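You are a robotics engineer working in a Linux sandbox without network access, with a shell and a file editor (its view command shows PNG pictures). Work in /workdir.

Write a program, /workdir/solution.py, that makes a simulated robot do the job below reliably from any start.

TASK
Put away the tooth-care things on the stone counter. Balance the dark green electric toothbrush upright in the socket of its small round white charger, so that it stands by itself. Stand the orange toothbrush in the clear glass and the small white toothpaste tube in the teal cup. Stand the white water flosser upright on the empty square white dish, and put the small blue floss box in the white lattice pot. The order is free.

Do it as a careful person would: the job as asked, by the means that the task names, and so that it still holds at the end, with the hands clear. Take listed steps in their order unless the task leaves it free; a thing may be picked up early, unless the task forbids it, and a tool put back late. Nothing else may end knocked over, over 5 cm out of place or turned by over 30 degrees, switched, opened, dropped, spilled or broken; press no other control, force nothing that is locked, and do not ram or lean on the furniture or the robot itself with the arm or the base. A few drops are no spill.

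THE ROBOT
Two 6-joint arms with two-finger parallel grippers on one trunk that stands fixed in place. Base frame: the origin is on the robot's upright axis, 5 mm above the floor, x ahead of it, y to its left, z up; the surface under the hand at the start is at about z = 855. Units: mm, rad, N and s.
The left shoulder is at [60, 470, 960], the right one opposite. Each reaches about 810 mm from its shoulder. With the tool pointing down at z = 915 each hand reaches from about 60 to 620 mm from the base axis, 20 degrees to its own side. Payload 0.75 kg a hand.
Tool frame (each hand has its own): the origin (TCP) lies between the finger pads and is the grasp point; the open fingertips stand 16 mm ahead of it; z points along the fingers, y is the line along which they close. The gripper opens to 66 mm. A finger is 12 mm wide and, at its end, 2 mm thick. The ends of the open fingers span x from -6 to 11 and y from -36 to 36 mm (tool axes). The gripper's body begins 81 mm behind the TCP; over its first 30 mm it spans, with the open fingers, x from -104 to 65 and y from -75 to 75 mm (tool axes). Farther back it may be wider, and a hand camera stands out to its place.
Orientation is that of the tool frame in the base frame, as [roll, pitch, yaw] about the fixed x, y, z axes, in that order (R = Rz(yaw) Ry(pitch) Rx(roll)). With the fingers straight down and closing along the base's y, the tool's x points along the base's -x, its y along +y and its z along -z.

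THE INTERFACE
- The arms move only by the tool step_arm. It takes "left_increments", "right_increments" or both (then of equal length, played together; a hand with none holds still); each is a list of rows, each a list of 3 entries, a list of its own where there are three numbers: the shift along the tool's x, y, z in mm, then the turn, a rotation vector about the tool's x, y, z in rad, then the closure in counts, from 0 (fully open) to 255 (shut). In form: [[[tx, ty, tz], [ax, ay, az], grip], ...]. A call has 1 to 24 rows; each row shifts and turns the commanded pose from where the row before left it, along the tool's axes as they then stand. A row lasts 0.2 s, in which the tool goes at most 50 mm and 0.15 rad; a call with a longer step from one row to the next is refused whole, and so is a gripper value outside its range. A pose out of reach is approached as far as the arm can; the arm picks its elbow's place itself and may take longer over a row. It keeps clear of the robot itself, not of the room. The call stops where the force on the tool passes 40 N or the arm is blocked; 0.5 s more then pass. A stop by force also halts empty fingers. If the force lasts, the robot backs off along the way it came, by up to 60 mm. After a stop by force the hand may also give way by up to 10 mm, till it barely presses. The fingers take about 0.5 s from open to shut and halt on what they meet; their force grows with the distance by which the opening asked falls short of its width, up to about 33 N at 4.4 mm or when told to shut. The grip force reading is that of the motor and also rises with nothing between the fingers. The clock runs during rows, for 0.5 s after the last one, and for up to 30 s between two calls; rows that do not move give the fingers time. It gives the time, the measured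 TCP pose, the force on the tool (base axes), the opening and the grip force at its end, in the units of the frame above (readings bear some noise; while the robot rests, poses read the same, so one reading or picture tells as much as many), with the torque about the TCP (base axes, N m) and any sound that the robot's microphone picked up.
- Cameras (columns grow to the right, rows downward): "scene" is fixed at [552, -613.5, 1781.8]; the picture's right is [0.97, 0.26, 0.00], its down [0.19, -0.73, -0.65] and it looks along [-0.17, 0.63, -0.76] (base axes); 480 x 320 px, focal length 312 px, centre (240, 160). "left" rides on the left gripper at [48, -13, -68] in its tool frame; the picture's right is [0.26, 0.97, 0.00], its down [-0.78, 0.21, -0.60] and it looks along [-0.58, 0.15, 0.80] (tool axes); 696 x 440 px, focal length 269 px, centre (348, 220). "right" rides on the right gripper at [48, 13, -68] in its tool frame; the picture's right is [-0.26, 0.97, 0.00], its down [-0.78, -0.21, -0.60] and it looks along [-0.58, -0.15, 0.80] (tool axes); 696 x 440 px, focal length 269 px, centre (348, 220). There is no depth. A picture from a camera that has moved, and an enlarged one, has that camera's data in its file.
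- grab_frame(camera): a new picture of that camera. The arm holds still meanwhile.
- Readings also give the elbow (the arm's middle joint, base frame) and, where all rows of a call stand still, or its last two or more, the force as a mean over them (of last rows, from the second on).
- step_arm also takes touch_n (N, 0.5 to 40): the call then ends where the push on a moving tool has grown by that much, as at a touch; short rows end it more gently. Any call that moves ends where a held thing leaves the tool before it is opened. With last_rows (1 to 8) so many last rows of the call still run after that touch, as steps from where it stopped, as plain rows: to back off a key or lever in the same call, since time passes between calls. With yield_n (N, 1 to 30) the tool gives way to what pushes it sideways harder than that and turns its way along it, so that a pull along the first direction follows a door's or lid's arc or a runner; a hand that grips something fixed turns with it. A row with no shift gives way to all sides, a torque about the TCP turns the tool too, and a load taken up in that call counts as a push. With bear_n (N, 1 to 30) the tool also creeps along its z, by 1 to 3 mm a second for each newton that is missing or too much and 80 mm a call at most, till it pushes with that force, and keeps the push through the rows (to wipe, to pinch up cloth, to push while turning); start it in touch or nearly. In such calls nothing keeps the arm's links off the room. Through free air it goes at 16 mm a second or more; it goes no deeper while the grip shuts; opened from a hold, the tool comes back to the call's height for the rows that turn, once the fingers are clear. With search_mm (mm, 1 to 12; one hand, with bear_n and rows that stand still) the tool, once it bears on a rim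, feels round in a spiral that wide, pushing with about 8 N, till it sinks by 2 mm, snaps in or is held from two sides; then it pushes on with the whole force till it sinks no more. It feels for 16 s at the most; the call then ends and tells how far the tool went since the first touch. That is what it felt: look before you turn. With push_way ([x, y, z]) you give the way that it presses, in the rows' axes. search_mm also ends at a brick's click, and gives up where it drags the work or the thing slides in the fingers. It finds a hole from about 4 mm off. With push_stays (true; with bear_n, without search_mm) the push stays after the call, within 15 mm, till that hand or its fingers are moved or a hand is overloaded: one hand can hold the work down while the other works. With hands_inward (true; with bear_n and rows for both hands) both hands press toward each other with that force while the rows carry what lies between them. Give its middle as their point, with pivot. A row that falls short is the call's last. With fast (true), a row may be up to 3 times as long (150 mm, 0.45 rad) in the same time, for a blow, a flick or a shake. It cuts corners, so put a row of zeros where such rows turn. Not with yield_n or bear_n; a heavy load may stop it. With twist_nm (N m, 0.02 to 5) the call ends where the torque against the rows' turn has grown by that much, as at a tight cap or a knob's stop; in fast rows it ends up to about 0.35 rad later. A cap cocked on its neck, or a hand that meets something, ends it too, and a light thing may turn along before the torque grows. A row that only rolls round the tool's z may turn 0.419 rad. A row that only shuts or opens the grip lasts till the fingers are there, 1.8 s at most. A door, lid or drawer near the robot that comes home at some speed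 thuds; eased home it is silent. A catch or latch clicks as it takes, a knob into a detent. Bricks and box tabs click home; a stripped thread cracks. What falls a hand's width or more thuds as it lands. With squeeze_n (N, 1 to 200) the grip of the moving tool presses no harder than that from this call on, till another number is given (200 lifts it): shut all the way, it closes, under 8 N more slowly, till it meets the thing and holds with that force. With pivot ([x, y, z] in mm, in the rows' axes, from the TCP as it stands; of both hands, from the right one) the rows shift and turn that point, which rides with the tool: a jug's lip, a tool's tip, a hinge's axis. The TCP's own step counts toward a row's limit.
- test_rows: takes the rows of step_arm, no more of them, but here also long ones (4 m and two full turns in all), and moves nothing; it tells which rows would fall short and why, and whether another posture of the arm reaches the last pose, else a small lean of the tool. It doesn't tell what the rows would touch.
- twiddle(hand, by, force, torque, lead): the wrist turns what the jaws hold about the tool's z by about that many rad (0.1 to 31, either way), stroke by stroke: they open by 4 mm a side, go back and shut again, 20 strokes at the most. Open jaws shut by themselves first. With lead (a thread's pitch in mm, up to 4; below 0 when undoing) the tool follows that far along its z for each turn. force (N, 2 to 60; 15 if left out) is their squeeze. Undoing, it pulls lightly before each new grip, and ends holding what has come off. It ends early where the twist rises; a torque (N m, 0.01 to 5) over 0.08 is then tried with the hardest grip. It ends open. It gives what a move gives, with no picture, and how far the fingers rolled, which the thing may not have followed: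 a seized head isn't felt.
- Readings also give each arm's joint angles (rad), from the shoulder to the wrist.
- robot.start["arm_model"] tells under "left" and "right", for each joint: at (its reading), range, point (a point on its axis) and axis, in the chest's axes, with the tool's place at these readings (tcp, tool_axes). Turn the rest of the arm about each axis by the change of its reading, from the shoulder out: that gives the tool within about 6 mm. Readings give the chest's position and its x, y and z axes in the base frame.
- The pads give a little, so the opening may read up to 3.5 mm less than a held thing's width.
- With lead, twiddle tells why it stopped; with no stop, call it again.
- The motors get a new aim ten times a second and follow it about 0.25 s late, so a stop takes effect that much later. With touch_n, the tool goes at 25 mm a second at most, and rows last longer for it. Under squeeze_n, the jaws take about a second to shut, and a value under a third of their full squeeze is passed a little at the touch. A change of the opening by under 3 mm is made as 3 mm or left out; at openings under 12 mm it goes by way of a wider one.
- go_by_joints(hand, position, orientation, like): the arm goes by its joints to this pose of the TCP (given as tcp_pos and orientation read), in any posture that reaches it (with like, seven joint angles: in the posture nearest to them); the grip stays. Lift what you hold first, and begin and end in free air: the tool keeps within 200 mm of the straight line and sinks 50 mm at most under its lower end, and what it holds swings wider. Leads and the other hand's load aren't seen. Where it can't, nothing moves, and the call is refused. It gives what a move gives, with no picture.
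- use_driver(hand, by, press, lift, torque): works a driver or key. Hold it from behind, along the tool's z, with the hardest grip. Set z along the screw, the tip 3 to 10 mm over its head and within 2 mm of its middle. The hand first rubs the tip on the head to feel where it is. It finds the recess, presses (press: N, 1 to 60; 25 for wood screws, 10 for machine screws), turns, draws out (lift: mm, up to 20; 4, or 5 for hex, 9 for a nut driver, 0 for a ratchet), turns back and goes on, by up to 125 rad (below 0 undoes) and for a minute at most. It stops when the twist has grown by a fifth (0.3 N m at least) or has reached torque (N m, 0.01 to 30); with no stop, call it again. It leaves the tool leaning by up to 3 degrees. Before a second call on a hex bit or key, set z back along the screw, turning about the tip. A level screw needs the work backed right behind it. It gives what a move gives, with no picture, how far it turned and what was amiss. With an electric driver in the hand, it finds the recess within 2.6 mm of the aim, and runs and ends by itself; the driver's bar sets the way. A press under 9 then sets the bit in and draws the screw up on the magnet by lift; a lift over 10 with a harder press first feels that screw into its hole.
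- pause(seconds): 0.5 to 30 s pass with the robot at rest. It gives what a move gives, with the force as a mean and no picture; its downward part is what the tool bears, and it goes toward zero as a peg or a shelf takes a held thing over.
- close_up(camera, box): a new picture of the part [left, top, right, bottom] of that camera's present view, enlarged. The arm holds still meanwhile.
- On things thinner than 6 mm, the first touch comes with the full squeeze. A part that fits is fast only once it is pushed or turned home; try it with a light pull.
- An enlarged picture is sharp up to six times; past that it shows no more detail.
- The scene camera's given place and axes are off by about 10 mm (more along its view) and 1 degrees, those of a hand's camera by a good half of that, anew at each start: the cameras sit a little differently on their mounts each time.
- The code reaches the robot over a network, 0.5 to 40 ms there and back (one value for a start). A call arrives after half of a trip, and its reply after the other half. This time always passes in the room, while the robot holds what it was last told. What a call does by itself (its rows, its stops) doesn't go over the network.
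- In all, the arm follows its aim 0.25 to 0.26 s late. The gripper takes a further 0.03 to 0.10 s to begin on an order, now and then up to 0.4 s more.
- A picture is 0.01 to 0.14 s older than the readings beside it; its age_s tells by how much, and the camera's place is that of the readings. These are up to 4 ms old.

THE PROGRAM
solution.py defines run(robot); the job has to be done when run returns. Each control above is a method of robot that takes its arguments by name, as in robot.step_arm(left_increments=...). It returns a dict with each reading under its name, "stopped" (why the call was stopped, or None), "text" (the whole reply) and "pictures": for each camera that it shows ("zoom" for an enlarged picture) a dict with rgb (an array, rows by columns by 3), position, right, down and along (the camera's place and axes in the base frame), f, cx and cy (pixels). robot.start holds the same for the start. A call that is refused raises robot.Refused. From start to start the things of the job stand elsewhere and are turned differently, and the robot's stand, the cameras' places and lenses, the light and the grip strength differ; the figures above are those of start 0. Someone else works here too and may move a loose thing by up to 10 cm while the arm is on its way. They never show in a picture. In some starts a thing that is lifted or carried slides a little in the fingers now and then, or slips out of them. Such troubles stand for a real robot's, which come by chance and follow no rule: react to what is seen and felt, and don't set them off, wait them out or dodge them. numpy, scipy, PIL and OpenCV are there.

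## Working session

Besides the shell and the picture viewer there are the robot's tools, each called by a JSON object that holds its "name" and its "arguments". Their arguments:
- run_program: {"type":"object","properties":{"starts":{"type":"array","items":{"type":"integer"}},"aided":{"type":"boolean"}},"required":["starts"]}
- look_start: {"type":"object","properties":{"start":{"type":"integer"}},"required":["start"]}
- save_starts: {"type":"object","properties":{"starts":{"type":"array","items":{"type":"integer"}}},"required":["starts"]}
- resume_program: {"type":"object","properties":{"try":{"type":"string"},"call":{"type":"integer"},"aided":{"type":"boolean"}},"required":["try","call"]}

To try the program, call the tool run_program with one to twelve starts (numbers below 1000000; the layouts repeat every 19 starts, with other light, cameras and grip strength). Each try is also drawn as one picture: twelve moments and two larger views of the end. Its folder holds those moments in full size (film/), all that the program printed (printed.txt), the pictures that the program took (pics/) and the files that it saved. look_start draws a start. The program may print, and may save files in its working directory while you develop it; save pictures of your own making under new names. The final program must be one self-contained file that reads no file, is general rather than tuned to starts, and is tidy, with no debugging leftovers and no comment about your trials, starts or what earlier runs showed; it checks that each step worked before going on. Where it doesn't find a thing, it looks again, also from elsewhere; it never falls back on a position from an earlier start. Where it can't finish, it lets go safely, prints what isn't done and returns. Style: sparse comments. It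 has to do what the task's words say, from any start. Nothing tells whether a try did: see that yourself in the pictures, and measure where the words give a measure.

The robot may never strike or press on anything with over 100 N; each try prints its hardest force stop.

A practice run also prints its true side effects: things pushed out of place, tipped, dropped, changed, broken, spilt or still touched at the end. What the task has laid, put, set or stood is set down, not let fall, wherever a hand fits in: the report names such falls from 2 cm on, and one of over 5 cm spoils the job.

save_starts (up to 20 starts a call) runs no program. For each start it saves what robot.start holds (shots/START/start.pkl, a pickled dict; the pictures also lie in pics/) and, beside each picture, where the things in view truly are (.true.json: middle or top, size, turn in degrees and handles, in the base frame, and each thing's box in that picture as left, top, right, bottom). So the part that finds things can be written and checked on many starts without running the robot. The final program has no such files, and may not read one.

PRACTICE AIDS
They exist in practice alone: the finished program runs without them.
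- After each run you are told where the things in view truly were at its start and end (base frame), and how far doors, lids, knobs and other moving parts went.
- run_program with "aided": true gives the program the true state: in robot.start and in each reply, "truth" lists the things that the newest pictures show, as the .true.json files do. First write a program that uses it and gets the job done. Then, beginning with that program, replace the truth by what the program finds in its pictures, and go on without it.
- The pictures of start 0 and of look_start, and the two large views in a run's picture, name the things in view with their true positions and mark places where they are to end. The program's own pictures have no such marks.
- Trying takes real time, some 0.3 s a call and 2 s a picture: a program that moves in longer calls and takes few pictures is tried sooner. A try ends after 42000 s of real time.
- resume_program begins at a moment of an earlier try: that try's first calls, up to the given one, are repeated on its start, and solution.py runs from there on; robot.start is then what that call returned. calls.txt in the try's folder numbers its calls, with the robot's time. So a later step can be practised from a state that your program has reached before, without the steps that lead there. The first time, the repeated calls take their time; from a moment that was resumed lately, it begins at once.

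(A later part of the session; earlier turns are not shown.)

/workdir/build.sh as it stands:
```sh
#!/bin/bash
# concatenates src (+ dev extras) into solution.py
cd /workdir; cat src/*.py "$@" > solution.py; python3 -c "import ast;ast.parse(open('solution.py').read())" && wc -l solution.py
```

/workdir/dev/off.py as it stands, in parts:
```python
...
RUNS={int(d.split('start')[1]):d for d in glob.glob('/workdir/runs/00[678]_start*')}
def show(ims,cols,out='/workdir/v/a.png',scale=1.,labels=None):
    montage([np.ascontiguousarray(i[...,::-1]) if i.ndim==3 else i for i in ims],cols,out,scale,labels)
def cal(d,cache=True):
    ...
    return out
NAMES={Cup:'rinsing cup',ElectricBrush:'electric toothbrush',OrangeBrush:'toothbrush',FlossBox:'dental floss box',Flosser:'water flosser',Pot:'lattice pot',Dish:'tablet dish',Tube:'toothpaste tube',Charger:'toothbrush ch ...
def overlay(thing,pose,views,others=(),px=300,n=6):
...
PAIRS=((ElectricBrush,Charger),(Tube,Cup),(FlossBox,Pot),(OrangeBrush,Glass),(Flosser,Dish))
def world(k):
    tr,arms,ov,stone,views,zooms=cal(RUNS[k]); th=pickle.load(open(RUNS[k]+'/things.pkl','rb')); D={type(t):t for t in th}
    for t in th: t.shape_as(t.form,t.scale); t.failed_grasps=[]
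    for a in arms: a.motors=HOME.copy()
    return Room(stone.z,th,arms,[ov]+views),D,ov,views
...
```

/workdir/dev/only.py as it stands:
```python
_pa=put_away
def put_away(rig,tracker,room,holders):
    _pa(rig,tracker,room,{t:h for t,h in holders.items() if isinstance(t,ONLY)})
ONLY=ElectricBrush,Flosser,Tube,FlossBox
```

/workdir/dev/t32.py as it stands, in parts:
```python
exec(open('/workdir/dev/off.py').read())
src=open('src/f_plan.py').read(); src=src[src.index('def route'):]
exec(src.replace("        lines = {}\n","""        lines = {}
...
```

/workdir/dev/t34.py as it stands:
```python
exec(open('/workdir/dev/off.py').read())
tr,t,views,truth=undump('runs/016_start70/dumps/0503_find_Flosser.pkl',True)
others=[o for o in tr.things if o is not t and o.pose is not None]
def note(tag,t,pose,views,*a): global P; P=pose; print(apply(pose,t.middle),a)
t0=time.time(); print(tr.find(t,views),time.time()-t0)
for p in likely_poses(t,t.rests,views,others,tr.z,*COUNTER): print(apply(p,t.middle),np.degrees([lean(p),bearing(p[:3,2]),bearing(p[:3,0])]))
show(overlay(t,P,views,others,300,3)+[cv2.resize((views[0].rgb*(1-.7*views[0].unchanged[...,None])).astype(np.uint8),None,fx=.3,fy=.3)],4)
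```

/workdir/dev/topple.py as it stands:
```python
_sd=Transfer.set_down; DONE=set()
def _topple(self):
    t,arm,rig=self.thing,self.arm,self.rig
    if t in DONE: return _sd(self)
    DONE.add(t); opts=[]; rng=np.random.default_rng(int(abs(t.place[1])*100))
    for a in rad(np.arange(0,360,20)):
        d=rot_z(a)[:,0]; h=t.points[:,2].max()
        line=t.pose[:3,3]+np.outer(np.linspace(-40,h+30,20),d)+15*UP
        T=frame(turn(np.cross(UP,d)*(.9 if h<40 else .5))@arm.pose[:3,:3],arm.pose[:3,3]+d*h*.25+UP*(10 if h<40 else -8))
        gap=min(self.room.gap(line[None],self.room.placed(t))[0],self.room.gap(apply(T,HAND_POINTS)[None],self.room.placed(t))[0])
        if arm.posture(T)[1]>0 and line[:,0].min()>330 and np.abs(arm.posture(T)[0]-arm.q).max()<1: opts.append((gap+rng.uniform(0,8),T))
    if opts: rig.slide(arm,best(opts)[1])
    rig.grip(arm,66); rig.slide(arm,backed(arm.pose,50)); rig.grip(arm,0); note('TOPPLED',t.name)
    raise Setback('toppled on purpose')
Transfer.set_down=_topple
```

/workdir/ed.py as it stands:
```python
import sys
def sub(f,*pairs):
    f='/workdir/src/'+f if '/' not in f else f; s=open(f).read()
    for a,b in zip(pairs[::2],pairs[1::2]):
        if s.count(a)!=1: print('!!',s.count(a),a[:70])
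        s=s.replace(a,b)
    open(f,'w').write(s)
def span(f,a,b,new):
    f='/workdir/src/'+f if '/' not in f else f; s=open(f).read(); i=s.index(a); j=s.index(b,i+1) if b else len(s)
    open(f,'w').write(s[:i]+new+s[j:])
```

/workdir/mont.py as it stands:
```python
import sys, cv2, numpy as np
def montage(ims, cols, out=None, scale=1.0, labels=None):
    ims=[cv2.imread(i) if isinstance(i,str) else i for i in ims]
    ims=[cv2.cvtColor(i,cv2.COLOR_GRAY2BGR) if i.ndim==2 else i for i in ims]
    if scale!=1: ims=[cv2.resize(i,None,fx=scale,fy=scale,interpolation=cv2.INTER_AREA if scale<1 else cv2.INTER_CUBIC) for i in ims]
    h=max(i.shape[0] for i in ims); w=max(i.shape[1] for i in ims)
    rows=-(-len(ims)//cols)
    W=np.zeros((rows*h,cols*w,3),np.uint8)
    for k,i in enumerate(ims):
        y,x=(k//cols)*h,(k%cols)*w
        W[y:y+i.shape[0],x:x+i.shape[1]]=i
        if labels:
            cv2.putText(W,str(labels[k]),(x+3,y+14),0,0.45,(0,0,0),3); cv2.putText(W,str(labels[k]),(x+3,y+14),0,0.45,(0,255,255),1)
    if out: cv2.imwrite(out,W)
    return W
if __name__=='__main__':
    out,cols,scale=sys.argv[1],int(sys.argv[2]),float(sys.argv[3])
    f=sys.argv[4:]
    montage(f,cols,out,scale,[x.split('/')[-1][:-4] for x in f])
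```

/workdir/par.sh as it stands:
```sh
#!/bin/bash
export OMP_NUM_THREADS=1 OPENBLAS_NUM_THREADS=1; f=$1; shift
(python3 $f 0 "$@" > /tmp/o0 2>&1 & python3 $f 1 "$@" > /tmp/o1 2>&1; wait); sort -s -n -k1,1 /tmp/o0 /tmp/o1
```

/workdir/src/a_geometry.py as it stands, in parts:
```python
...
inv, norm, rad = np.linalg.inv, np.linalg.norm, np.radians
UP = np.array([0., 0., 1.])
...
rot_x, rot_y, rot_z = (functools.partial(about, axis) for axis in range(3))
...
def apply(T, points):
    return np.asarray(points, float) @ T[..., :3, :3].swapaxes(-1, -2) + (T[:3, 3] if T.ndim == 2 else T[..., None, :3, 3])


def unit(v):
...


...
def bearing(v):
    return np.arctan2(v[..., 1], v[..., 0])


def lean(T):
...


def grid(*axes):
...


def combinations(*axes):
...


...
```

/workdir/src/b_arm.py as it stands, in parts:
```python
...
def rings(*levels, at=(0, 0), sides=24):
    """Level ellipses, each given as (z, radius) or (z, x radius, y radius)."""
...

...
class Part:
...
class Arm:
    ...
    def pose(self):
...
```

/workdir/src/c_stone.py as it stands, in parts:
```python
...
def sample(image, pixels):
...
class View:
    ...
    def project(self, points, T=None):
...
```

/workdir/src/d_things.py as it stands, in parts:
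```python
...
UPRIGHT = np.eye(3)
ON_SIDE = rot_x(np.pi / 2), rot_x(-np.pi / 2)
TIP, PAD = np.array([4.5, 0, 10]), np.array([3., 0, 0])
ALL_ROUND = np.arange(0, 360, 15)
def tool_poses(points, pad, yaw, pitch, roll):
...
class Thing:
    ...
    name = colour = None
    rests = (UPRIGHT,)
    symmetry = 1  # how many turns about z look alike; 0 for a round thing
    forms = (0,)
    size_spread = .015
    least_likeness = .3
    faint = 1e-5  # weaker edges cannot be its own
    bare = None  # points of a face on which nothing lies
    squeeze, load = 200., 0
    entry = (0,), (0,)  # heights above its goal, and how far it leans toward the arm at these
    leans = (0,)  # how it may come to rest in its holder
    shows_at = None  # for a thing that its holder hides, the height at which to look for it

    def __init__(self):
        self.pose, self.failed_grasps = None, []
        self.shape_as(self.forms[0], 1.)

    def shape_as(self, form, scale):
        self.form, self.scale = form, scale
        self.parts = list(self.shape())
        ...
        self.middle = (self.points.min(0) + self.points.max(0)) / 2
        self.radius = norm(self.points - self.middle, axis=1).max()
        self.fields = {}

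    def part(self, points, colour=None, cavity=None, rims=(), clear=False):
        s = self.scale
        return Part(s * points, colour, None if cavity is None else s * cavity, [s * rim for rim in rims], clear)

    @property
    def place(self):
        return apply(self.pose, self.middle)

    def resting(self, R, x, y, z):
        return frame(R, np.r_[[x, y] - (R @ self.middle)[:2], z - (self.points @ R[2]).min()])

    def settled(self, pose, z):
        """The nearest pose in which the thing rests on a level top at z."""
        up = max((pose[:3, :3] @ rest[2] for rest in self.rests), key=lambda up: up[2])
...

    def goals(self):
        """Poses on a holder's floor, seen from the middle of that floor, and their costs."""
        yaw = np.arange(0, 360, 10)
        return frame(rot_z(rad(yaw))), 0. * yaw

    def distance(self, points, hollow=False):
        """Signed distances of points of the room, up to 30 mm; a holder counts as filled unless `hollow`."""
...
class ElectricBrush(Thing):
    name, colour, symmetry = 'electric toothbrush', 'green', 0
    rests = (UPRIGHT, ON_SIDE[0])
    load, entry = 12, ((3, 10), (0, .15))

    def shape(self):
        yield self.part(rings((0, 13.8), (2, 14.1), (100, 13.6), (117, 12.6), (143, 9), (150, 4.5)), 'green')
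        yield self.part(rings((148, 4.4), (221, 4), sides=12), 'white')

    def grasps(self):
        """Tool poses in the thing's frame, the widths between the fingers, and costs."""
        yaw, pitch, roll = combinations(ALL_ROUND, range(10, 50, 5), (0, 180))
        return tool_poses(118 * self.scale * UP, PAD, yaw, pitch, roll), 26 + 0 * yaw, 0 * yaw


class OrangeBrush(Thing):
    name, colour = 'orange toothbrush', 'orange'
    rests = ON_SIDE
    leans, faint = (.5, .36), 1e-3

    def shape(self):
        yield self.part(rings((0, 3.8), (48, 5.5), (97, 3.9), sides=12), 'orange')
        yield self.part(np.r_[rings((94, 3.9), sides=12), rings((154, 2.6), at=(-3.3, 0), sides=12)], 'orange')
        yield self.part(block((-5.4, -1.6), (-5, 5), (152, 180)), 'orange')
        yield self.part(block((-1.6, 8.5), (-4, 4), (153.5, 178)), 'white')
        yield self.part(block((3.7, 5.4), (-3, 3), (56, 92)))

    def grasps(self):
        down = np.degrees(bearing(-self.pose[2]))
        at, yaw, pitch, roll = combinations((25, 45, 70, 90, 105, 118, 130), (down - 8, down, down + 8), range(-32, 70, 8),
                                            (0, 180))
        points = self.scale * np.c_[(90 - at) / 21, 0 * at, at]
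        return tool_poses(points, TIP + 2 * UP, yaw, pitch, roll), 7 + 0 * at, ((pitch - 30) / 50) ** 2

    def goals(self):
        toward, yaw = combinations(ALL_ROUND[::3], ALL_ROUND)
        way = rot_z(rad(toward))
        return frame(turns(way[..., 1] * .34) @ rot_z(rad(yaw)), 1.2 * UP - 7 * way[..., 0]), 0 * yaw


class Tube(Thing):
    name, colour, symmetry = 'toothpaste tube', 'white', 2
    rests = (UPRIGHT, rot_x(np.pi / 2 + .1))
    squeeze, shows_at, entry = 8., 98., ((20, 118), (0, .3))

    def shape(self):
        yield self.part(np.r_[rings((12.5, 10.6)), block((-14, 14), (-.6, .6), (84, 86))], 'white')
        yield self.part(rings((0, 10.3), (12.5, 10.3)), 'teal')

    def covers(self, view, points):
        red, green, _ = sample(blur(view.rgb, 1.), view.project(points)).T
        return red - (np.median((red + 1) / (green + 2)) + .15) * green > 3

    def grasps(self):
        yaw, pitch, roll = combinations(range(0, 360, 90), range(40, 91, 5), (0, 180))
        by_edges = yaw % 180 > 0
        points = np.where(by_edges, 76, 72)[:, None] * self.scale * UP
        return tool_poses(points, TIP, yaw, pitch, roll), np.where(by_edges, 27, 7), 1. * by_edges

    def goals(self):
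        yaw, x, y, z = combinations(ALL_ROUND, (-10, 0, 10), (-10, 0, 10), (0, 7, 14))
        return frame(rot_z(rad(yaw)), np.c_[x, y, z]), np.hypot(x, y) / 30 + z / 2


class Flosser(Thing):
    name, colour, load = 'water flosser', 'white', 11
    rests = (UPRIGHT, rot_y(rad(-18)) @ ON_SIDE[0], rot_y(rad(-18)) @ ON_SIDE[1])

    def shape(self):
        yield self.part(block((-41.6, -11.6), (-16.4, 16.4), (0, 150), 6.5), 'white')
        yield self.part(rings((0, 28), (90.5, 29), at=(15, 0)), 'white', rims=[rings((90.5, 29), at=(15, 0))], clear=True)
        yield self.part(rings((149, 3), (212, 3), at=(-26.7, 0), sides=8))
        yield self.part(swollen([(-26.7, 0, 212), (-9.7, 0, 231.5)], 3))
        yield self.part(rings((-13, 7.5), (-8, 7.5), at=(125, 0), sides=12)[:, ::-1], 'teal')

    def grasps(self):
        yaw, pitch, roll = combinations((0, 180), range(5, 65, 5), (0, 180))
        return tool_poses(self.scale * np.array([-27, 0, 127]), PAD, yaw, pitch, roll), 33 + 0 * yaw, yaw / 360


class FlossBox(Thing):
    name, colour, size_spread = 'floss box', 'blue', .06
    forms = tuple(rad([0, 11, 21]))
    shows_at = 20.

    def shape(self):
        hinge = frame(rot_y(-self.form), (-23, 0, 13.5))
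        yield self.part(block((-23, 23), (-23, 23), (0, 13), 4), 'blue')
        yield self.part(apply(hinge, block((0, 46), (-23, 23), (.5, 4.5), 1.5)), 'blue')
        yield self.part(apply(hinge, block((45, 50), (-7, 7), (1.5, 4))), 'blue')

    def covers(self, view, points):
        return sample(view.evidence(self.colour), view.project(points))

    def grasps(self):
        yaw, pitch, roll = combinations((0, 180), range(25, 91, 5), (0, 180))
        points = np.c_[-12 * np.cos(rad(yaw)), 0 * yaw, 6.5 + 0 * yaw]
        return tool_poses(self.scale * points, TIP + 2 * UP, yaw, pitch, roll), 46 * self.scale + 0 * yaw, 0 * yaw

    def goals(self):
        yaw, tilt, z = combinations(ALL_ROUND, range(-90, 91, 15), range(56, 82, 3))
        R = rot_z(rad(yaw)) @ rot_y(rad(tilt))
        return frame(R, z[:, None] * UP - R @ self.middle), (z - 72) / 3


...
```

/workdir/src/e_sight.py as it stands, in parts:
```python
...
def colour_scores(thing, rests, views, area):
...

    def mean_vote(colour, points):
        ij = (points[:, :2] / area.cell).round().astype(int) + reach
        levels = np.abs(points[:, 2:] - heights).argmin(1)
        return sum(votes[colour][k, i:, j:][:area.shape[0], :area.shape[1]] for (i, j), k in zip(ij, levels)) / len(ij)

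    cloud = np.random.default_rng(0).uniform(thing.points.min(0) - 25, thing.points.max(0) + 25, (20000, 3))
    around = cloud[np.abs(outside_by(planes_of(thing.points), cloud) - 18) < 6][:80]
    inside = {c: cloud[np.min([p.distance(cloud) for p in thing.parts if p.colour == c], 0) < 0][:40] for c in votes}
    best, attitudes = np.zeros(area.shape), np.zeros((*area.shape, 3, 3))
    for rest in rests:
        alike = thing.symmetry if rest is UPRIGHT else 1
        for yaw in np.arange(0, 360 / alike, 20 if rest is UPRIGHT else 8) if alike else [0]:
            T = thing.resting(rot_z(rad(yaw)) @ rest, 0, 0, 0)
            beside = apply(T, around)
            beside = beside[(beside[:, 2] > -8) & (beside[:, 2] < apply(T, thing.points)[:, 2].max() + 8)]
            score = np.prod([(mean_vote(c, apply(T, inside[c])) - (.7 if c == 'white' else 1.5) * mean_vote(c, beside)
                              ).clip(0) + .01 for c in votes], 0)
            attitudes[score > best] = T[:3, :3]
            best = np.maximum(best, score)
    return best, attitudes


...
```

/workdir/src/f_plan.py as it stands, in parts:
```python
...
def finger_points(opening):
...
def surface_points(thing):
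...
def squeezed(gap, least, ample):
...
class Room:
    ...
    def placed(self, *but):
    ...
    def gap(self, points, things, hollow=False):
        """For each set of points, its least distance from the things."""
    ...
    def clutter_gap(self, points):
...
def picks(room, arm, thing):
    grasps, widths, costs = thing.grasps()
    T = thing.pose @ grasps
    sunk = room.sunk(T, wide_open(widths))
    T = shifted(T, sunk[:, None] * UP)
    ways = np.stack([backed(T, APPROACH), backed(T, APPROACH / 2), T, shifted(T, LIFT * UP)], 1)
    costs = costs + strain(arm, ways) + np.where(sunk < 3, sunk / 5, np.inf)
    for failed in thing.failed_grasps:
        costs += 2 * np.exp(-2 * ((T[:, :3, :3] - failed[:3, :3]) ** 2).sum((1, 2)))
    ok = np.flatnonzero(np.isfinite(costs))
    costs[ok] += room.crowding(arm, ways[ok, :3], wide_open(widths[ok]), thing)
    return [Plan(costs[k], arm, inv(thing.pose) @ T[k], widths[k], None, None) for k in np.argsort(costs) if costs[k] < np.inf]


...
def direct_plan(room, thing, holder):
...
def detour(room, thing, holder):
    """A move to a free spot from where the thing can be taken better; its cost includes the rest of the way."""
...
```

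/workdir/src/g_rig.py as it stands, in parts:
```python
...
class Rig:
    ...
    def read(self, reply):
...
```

View /workdir/v/a.png

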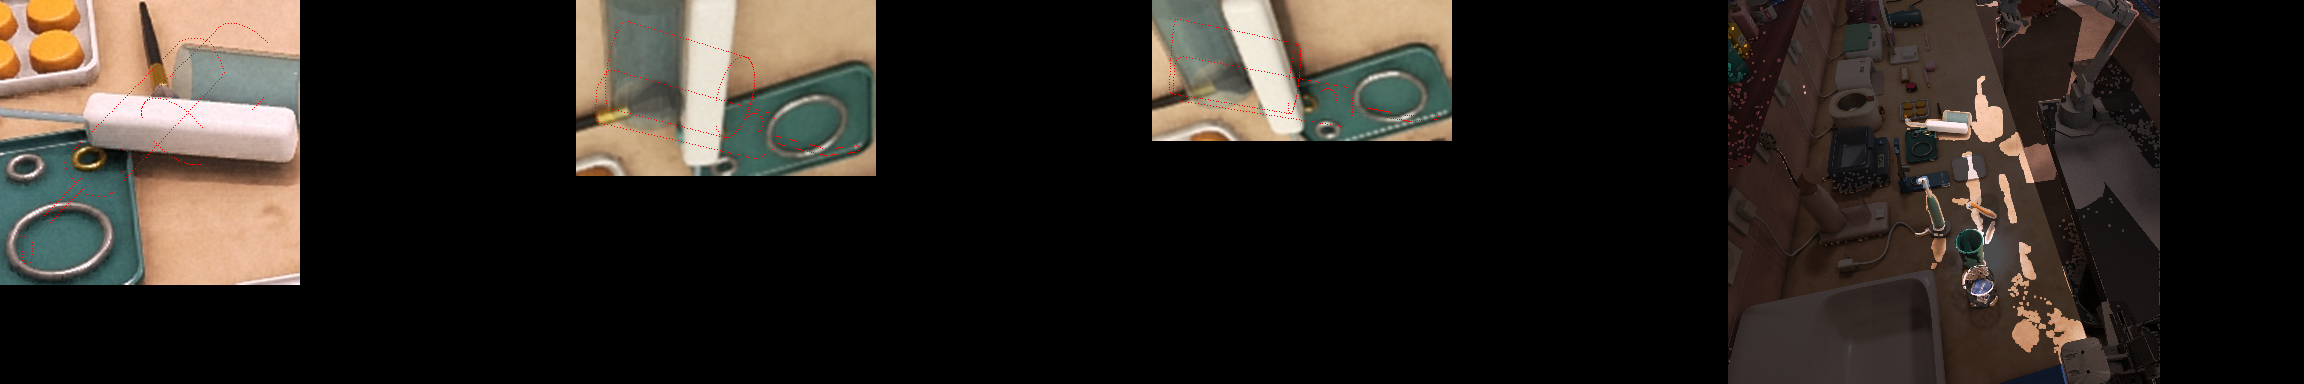

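```bash
cd /workdir && cat > /tmp/e.py <<'EOF'
from ed import *
sub('e_sight.py','''    inside = {c: cloud[np.min([p.distance(cloud) for p in thing.parts if p.colour == c], 0) < 0][:40] for c in votes}
''','','''        alike = thing.symmetry if rest is UPRIGHT else 1
''','''        alike, parts = thing.symmetry if rest is UPRIGHT else 1, thing.telling_parts(rest)
        inside = {c: cloud[np.min([p.distance(cloud) for p in parts if p.colour == c], 0) < 0][:40]
                  for c in {part.colour for part in parts}}
''','''+ .01 for c in votes], 0)''','''+ .01 for c in inside], 0)''')
sub('d_things.py','''    @property
    def place(self):''','''    def telling_parts(self, rest):
        return [part for part in self.parts if part.colour]

    @property
    def place(self):''',
''''teal')

    def grasps(self):
        yaw, pitch, roll = combinations((0, 180), range(5''',''''teal')

    def telling_parts(self, rest):
        return super().telling_parts(rest) if rest is UPRIGHT else self.parts[:1]

    def grasps(self):
        yaw, pitch, roll = combinations((0, 180), range(5''')
EOF
PYTHONPATH=. python3 /tmp/e.py; sed -i 's/^show(overlay.*/show(overlay(t,P,views,others,400,3),3)/' dev/t34.py; python3 dev/t34.py
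```

```text
[ 589.43 -490.17  889.76] (np.float64(0.7853677633133006), np.float64(0.7660538371952477))
True 4.779979944229126
[ 615.19 -456.81  886.57] [ 90. -26.  64.]
[ 583.19 -496.81  886.57] [  90.  -22. -112.]
[ 511.19 -472.81  886.57] [  90.  166. -104.]
[ 615.19 -496.81  886.57] [  90.  -14. -104.]
[ 583.19 -444.81  886.57] [90. -2. 88.]
[ 523.19 -416.81  886.57] [ 90. 162.  72.]
[ 647.19 -456.81  886.57] [ 90. -10.  80.]
[ 499.19 -440.81  886.57] [ 90. 178.  88.]
[ 643.19 -508.81  886.57] [  90.  -14. -104.]
[ 551.19 -428.81  886.57] [ 90. 162.  72.]
[ 559.19 -516.81  886.57] [  90.  -38. -128.]
[ 499.19 -500.81  886.57] [  90. -170.  -80.]
```

View /workdir/v/a.png

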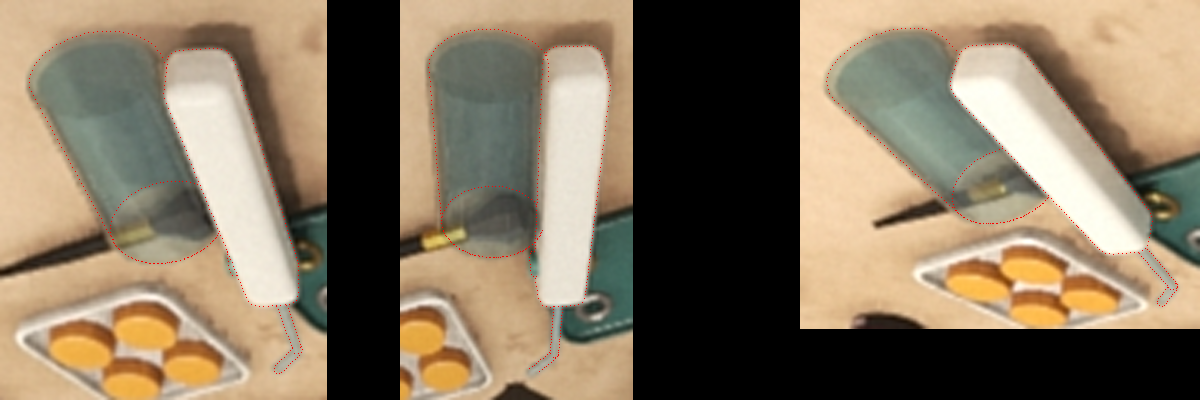

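```bash
cd /workdir && cat > /tmp/e.py <<'EOF'
from ed import *
span('d_things.py','''        yaw, pitch, roll = combinations((0, 180), range(5, 65''','''

class FlossBox''','''        if lean(self.pose) > .5:  # between the tank and the button
            yaw, pitch, roll = combinations((90, 270), range(0, 45, 5), (0, 180))
            return tool_poses(self.scale * np.array([-27, 0, 103]), TIP, yaw, pitch, roll), 30 + 0 * yaw, 0 * yaw
        yaw, pitch, roll = combinations((0, 180), range(5, 65, 5), (0, 180))
        return tool_poses(self.scale * np.array([-27, 0, 127]), PAD, yaw, pitch, roll), 33 + 0 * yaw, yaw / 360
''')
span('d_things.py','''        yaw, pitch, roll = combinations(ALL_ROUND, range(10, 50''','''

class OrangeBrush''','''        yaw, pitch, roll = combinations(ALL_ROUND, range(10, 50, 5), (0, 180))
        pad = PAD + 5 * UP * np.sin(lean(self.pose))
        return tool_poses(118 * self.scale * UP, pad, yaw, pitch, roll), 26 + 0 * yaw, 0 * yaw
''')
EOF
PYTHONPATH=. python3 /tmp/e.py
cat > dev/t38.py <<'EOF'
exec(open('/workdir/dev/off.py').read())
# can toppled things be put away from random lying poses?
part=int(sys.argv[1]); rng=np.random.default_rng(part)
for k in sorted(RUNS)[part::2][:int(sys.argv[2])]:
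    room,D,ov,views=world(k); out=[]
    for a,b in PAIRS:
        t,h=D[a],D[b]
        if len(t.rests)<2 or a is OrangeBrush: continue
        p0=t.pose
        while True:
            t.pose=t.resting(rot_z(rng.uniform(0,7))@t.rests[rng.integers(1,len(t.rests))],*(p0[:2,3]+rng.uniform(-110,110,2)),room.z)
            P=apply(t.pose,surface_points(t))
            if room.gap(P[None],room.placed(t))[0]>3 and P[:,0].min()>300 and room.clutter_gap(P+[0,0,40])>0: break
        t0=time.time(); p=direct_plan(room,t,h); d=detour(room,t,h) if p is None or p.cost>7 else None
        out.append('%s %s %4d picks %3d: %s %s %.0fs'%(a.__name__[:4],t.place[:2].round(),np.degrees(bearing(t.pose[:3,2])),sum(len(picks(room,x,t)) for x in room.arms),p and '%.1f'%p.cost,d and '%.1f'%d.cost,time.time()-t0)); t.pose=p0
    print(k,' | '.join(out),flush=True)
EOF
./par.sh dev/t38.py 8
```

```text
19 Elec [631. 213.]  -83 picks   0: None None 1s | Tube [603. 252.]  -74 picks   0: None None 0s | Flos [ 549. -336.]   73 picks  14: 0.6 None 0s
20 Elec [538.   1.]  -69 picks   0: None None 1s | Tube [369. 267.] -118 picks   0: None None 0s | Flos [ 450. -245.]  101 picks  13: 0.7 None 0s
21 Elec [465.  14.]  102 picks   0: None None 1s | Tube [363. 166.]  -79 picks   0: None None 0s | Flos [ 524. -249.]   48 picks   0: None None 1s
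22 Elec [ 593. -151.]   14 picks   0: None None 0s | Tube [438. -12.]  -13 picks   0: None None 0s | Flos [ 460. -542.]  -98 picks  13: 0.7 None 1s
23 Elec [615.  35.]   75 picks   0: None None 1s | Tube [422. 360.]  -65 picks   0: None None 0s | Flos [ 431. -275.]  121 picks  13: 0.7 None 1s
24 Elec [447. -40.]  -72 picks   0: None None 0s | Tube [418. 184.] -145 picks   0: None None 0s | Flos [ 366. -373.] -104 picks  14: 0.6 None 0s
25 Elec [527.  34.]  -11 picks   0: None None 1s | Tube [394. 293.]  -64 picks   0: None None 0s | Flos [ 515. -275.]  -99 picks  14: 0.5 None 1s
26 Elec [528.  11.]  -15 picks   0: None None 1s | Tube [366. 203.] -130 picks   0: None None 0s | Flos [ 476. -350.]   54 picks   8: 6.9 None 0s
27 Elec [497. -69.] -158 picks   0: None None 1s | Tube [398.  99.] -103 picks   0: None None 0s | Flos [ 489. -253.]  100 picks  14: 0.7 None 1s
28 Elec [ 552. -169.]   95 picks   0: None None 1s | Tube [442.  87.]  -53 picks   0: None None 0s | Flos [ 477. -489.]  -82 picks  14: 0.7 None 1s
29 Elec [ 614. -203.]    5 picks   0: None None 0s | Tube [325. -54.]  101 picks   0: None None 0s | Flos [ 459. -483.]  123 picks  13: 0.5 None 1s
30 Elec [547.  54.]  110 picks   2: 4.3 None 0s | Tube [407. 388.]  -62 picks   0: None None 0s | Flos [ 472. -293.]  112 picks  13: 0.7 None 1s
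31 Elec [ 617. -106.] -119 picks   0: None None 1s | Tube [413.  18.] -119 picks   0: None None 0s | Flos [ 468. -635.]  -73 picks  14: 0.7 None 0s
32 Elec [ 430. -131.]  158 picks   0: None None 1s | Tube [407. 132.]  -70 picks   0: None None 0s | Flos [ 426. -497.]   63 picks  14: 0.7 None 0s
33 Elec [602. 253.]  -45 picks   0: None None 1s | Tube [475. 548.] -156 picks   0: None None 0s | Flos [447.  99.]   25 picks   0: None None 0s
34 Elec [531. -11.]   39 picks   0: None None 0s | Tube [313. 214.]   86 picks   0: None None 0s | Flos [ 467. -245.]  167 picks   0: None None 1s
```

```bash
cd /workdir && cat > dev/t39.py <<'EOF'
exec(open('/workdir/dev/off.py').read())
ims=[]
for k in (19,25,30):
    tr,arms,ov,stone,views,zooms=cal(RUNS[k]); room,D,_,_=world(k); t=D[ElectricBrush]
    for v in zooms['electric toothbrush'][:4]+zooms['electric toothbrush'][-1:]:
        e=unit((v.T[:3,3]-t.place)*[1,1,0]); s=np.cross(UP,e)
        G=grid(np.arange(230,-5,-1/3),np.arange(-18,18,1/3)); P=t.pose[:3,3]+G[...,:1]*UP+G[...,1:]*s+12*e
        im=sample(v.rgb,v.project(P)); im=(255*(im/255)**.6).astype(np.uint8)
        for z in range(0,221,20): cv2.putText(im,str(z),(0,(230-z)*3),0,.35,(255,0,0)); im[(230-z)*3,:20]=(255,0,0)
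        ims.append(im)
show(ims,15)
EOF
python3 dev/t39.py; grep -h -o '"name": "electric toothbrush button"[^}]*' shots/*/pics/*.true.json | head -3
```

```text
(no output)
```

View /workdir/v/a.png

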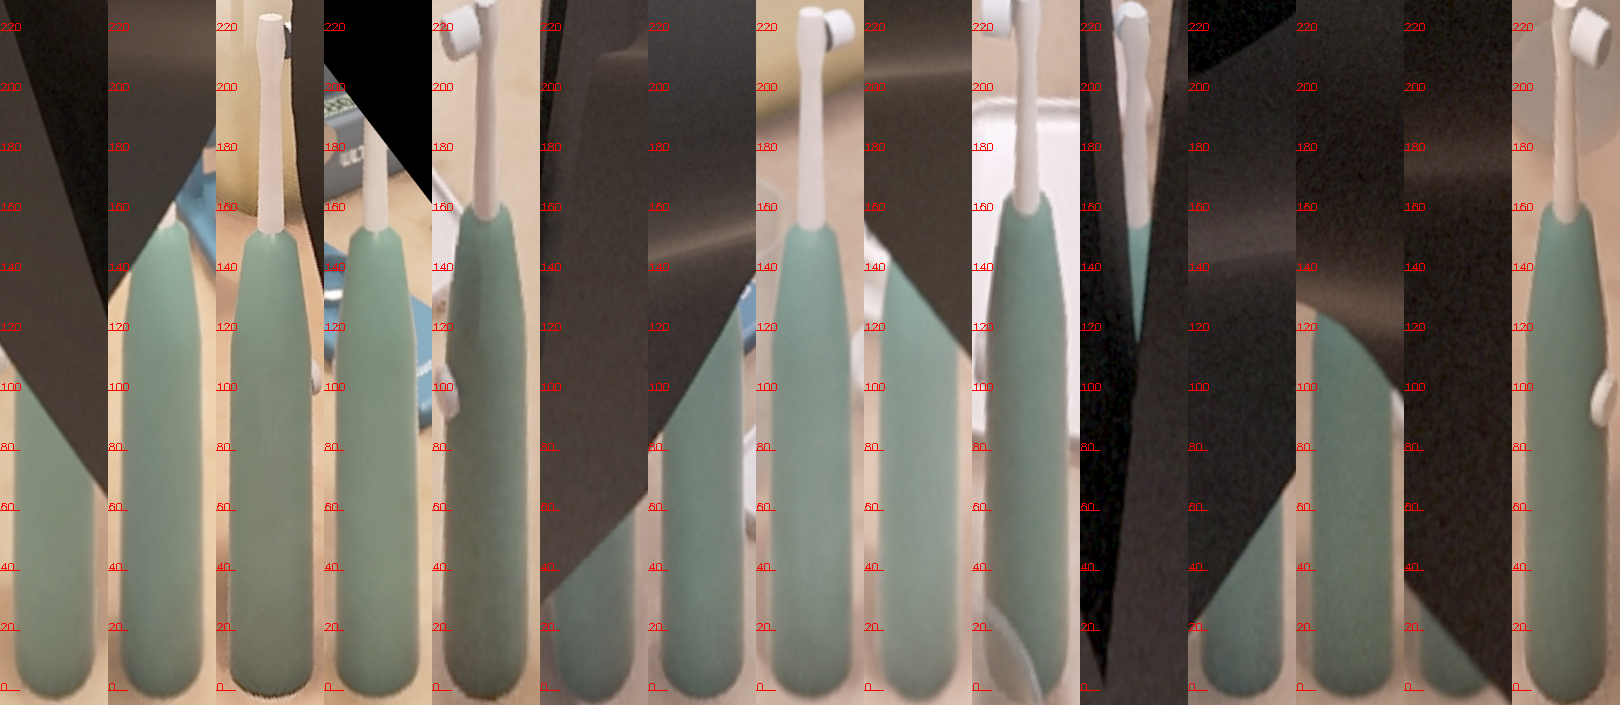

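```bash
cd /workdir && cat > /tmp/e.py <<'EOF'
from ed import *
sub('d_things.py','''    squeeze, load = 200., 0
''','''    squeeze, load = 200., 0
    waists, pad = (), TIP  # where it is taken when it lies, as (x, z, width), and by which point of the fingers
    control = None  # a part that the fingers must not press
''','''    def goals(self):
        """Poses on a holder's floor''','''    def grasps(self):
        """Tool poses in the thing's frame, the widths between the fingers, and costs."""
        if lean(self.pose) < .8 and self.rests[0] is UPRIGHT:
            return self.standing_grasps()
        down = np.degrees(bearing(-self.pose[2]))
        down = 90 * round(down / 90) if self.symmetry else down
        k, yaw, pitch, roll = combinations(range(len(self.waists)), down + np.arange(-16, 17, 8), range(-56, 70, 8), (0, 180))
        x, z, widths = self.scale * np.array(self.waists)[k.astype(int)].T
        return tool_poses(np.c_[x, 0 * x, z], self.pad, yaw, pitch, roll), widths, ((pitch - 30) / 50) ** 2

    def goals(self):
        """Poses on a holder's floor''',
'''    load, entry = 12, ((3, 10), (0, .15))
''','''    load, entry = 12, ((3, 10), (0, .15))
    waists, pad = ((0, 35, 27), (0, 65, 27), (0, 122, 25)), TIP - 3 * UP
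    control = Part(rings((89, 17), (102, 17)))
''','''    leans, faint = (.5, .36), 1e-3
''','''    leans, faint = (.5, .36), 1e-3
    waists, pad = ((0, 25, 9), (0, 45, 9), (0, 80, 9), (-.6, 105, 7), (-1.3, 118, 7), (-2, 130, 6)), TIP + 2 * UP
''','''    squeeze, shows_at, entry = 8., 98., ((20, 118), (0, .3))
''','''    squeeze, shows_at, entry = 8., 98., ((20, 118), (0, .3))
    waists = (0, 28, 22), (0, 45, 24)
''','''    rests = (UPRIGHT, rot_y(rad(-18)) @ ON_SIDE[0], rot_y(rad(-18)) @ ON_SIDE[1])
''','''    rests = (UPRIGHT, rot_y(rad(-18)) @ ON_SIDE[0], rot_y(rad(-18)) @ ON_SIDE[1])
    waists = (-27, 103, 30), (-27, 108, 30), (-27, 142, 30)
    control = Part(rings((-13, 7.5), (-8, 7.5), at=(125, 0), sides=12)[:, ::-1])
''','''self.part(rings((-13, 7.5), (-8, 7.5), at=(125, 0), sides=12)[:, ::-1], 'teal')''','''self.part(self.control.points, 'teal')''')
span('d_things.py','''    def grasps(self):
        """Tool poses in the thing's frame, the widths between the fingers, and costs."""
        yaw, pitch''','''

class OrangeBrush''','''    def standing_grasps(self):
        yaw, pitch, roll = combinations(ALL_ROUND, range(10, 50, 5), (0, 180))
        return tool_poses(120 * self.scale * UP, PAD, yaw, pitch, roll), 26 + 0 * yaw, 0 * yaw
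''')
span('d_things.py','''    def grasps(self):
        down = np''','''    def goals''','')
span('d_things.py','''    def grasps(self):
        if lean(self.pose) > .5:''','''        yaw, pitch, roll = combinations((0, 180), range(5, 65''','''    def standing_grasps(self):
''')
s=open('src/d_things.py').read().replace('''    def grasps(self):
        yaw''','''    def standing_grasps(self):
        yaw'''); open('src/d_things.py','w').write(s)
sub('f_plan.py','''    for failed in thing.failed_grasps:''','''    if thing.control:
        pads = apply(inv(thing.pose) @ T, finger_points(widths)) / thing.scale
        costs += squeezed(thing.control.distance(pads).min(-1), 1, 5) / 3
    for failed in thing.failed_grasps:''')
EOF
PYTHONPATH=. python3 /tmp/e.py; ./par.sh dev/t38.py 8
```

```text
19 Elec [631. 213.]  -83 picks   8: 37.6 38.7 3s | Tube [603. 252.]  -74 picks   0: None None 0s | Flos [ 549. -336.]   73 picks 100: 0.5 None 1s
20 Elec [538.   1.]  -69 picks   3: None 24.2 7s | Tube [369. 267.] -118 picks  88: None 7.3 34s | Flos [ 450. -245.]  101 picks 103: 0.3 None 1s
21 Elec [465.  14.]  102 picks  49: 9.5 11.7 4s | Tube [363. 166.]  -79 picks  82: None 7.6 32s | Flos [ 524. -249.]   48 picks  24: 5.2 None 1s
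22 Elec [ 593. -151.]   14 picks  33: 14.9 18.9 4s | Tube [438. -12.]  -13 picks  37: None 57.2 8s | Flos [ 460. -542.]  -98 picks  97: 0.5 None 1s
23 Elec [615.  35.]   75 picks   4: None 17.7 3s | Tube [422. 360.]  -65 picks  79: None 8.0 38s | Flos [ 431. -275.]  121 picks 103: 0.4 None 1s
24 Elec [447. -40.]  -72 picks  53: 8.5 7.4 13s | Tube [418. 184.] -145 picks  53: None 11.1 25s | Flos [ 366. -373.] -104 picks  96: 0.6 None 1s
25 Elec [527.  34.]  -11 picks  60: None 18.2 8s | Tube [394. 293.]  -64 picks  38: None 55.4 17s | Flos [ 515. -275.]  -99 picks 104: 0.5 None 1s
26 Elec [528.  11.]  -15 picks  61: None None 2s | Tube [366. 203.] -130 picks   0: None None 1s | Flos [ 476. -350.]   54 picks  71: 4.9 None 1s
27 Elec [497. -69.] -158 picks  21: None 13.8 5s | Tube [398.  99.] -103 picks  95: None 9.7 37s | Flos [ 489. -253.]  100 picks 104: 0.5 None 1s
28 Elec [ 552. -169.]   95 picks 126: 4.1 None 1s | Tube [442.  87.]  -53 picks  23: None 55.8 10s | Flos [ 477. -489.]  -82 picks 104: 0.8 None 1s
29 Elec [ 614. -203.]    5 picks   3: 38.9 24.3 7s | Tube [325. -54.]  101 picks 114: None 13.2 18s | Flos [ 459. -483.]  123 picks  96: 0.5 None 1s
30 Elec [547.  54.]  110 picks   9: 4.1 None 1s | Tube [407. 388.]  -62 picks  78: None 54.5 16s | Flos [ 472. -293.]  112 picks 105: 0.4 None 2s
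31 Elec [ 617. -106.] -119 picks   0: None None 2s | Tube [413.  18.] -119 picks  63: None 17.2 13s | Flos [ 468. -635.]  -73 picks 101: 0.6 None 1s
32 Elec [ 430. -131.]  158 picks  65: 4.5 None 2s | Tube [407. 132.]  -70 picks  29: None 55.4 18s | Flos [ 426. -497.]   63 picks 101: 0.4 None 2s
33 Elec [602. 253.]  -45 picks   6: None 11.6 7s | Tube [475. 548.] -156 picks  35: None 10.2 26s | Flos [447.  99.]   25 picks   3: None 51.5 2s
34 Elec [531. -11.]   39 picks  12: None 62.2 2s | Tube [313. 214.]   86 picks  92: None 6.2 58s | Flos [ 467. -245.]  167 picks  61: 0.8 None 1s
```

```bash
cd /workdir && ./build.sh dev/spy.py dev/only.py dev/topple.py
```

```text
2161 solution.py
```

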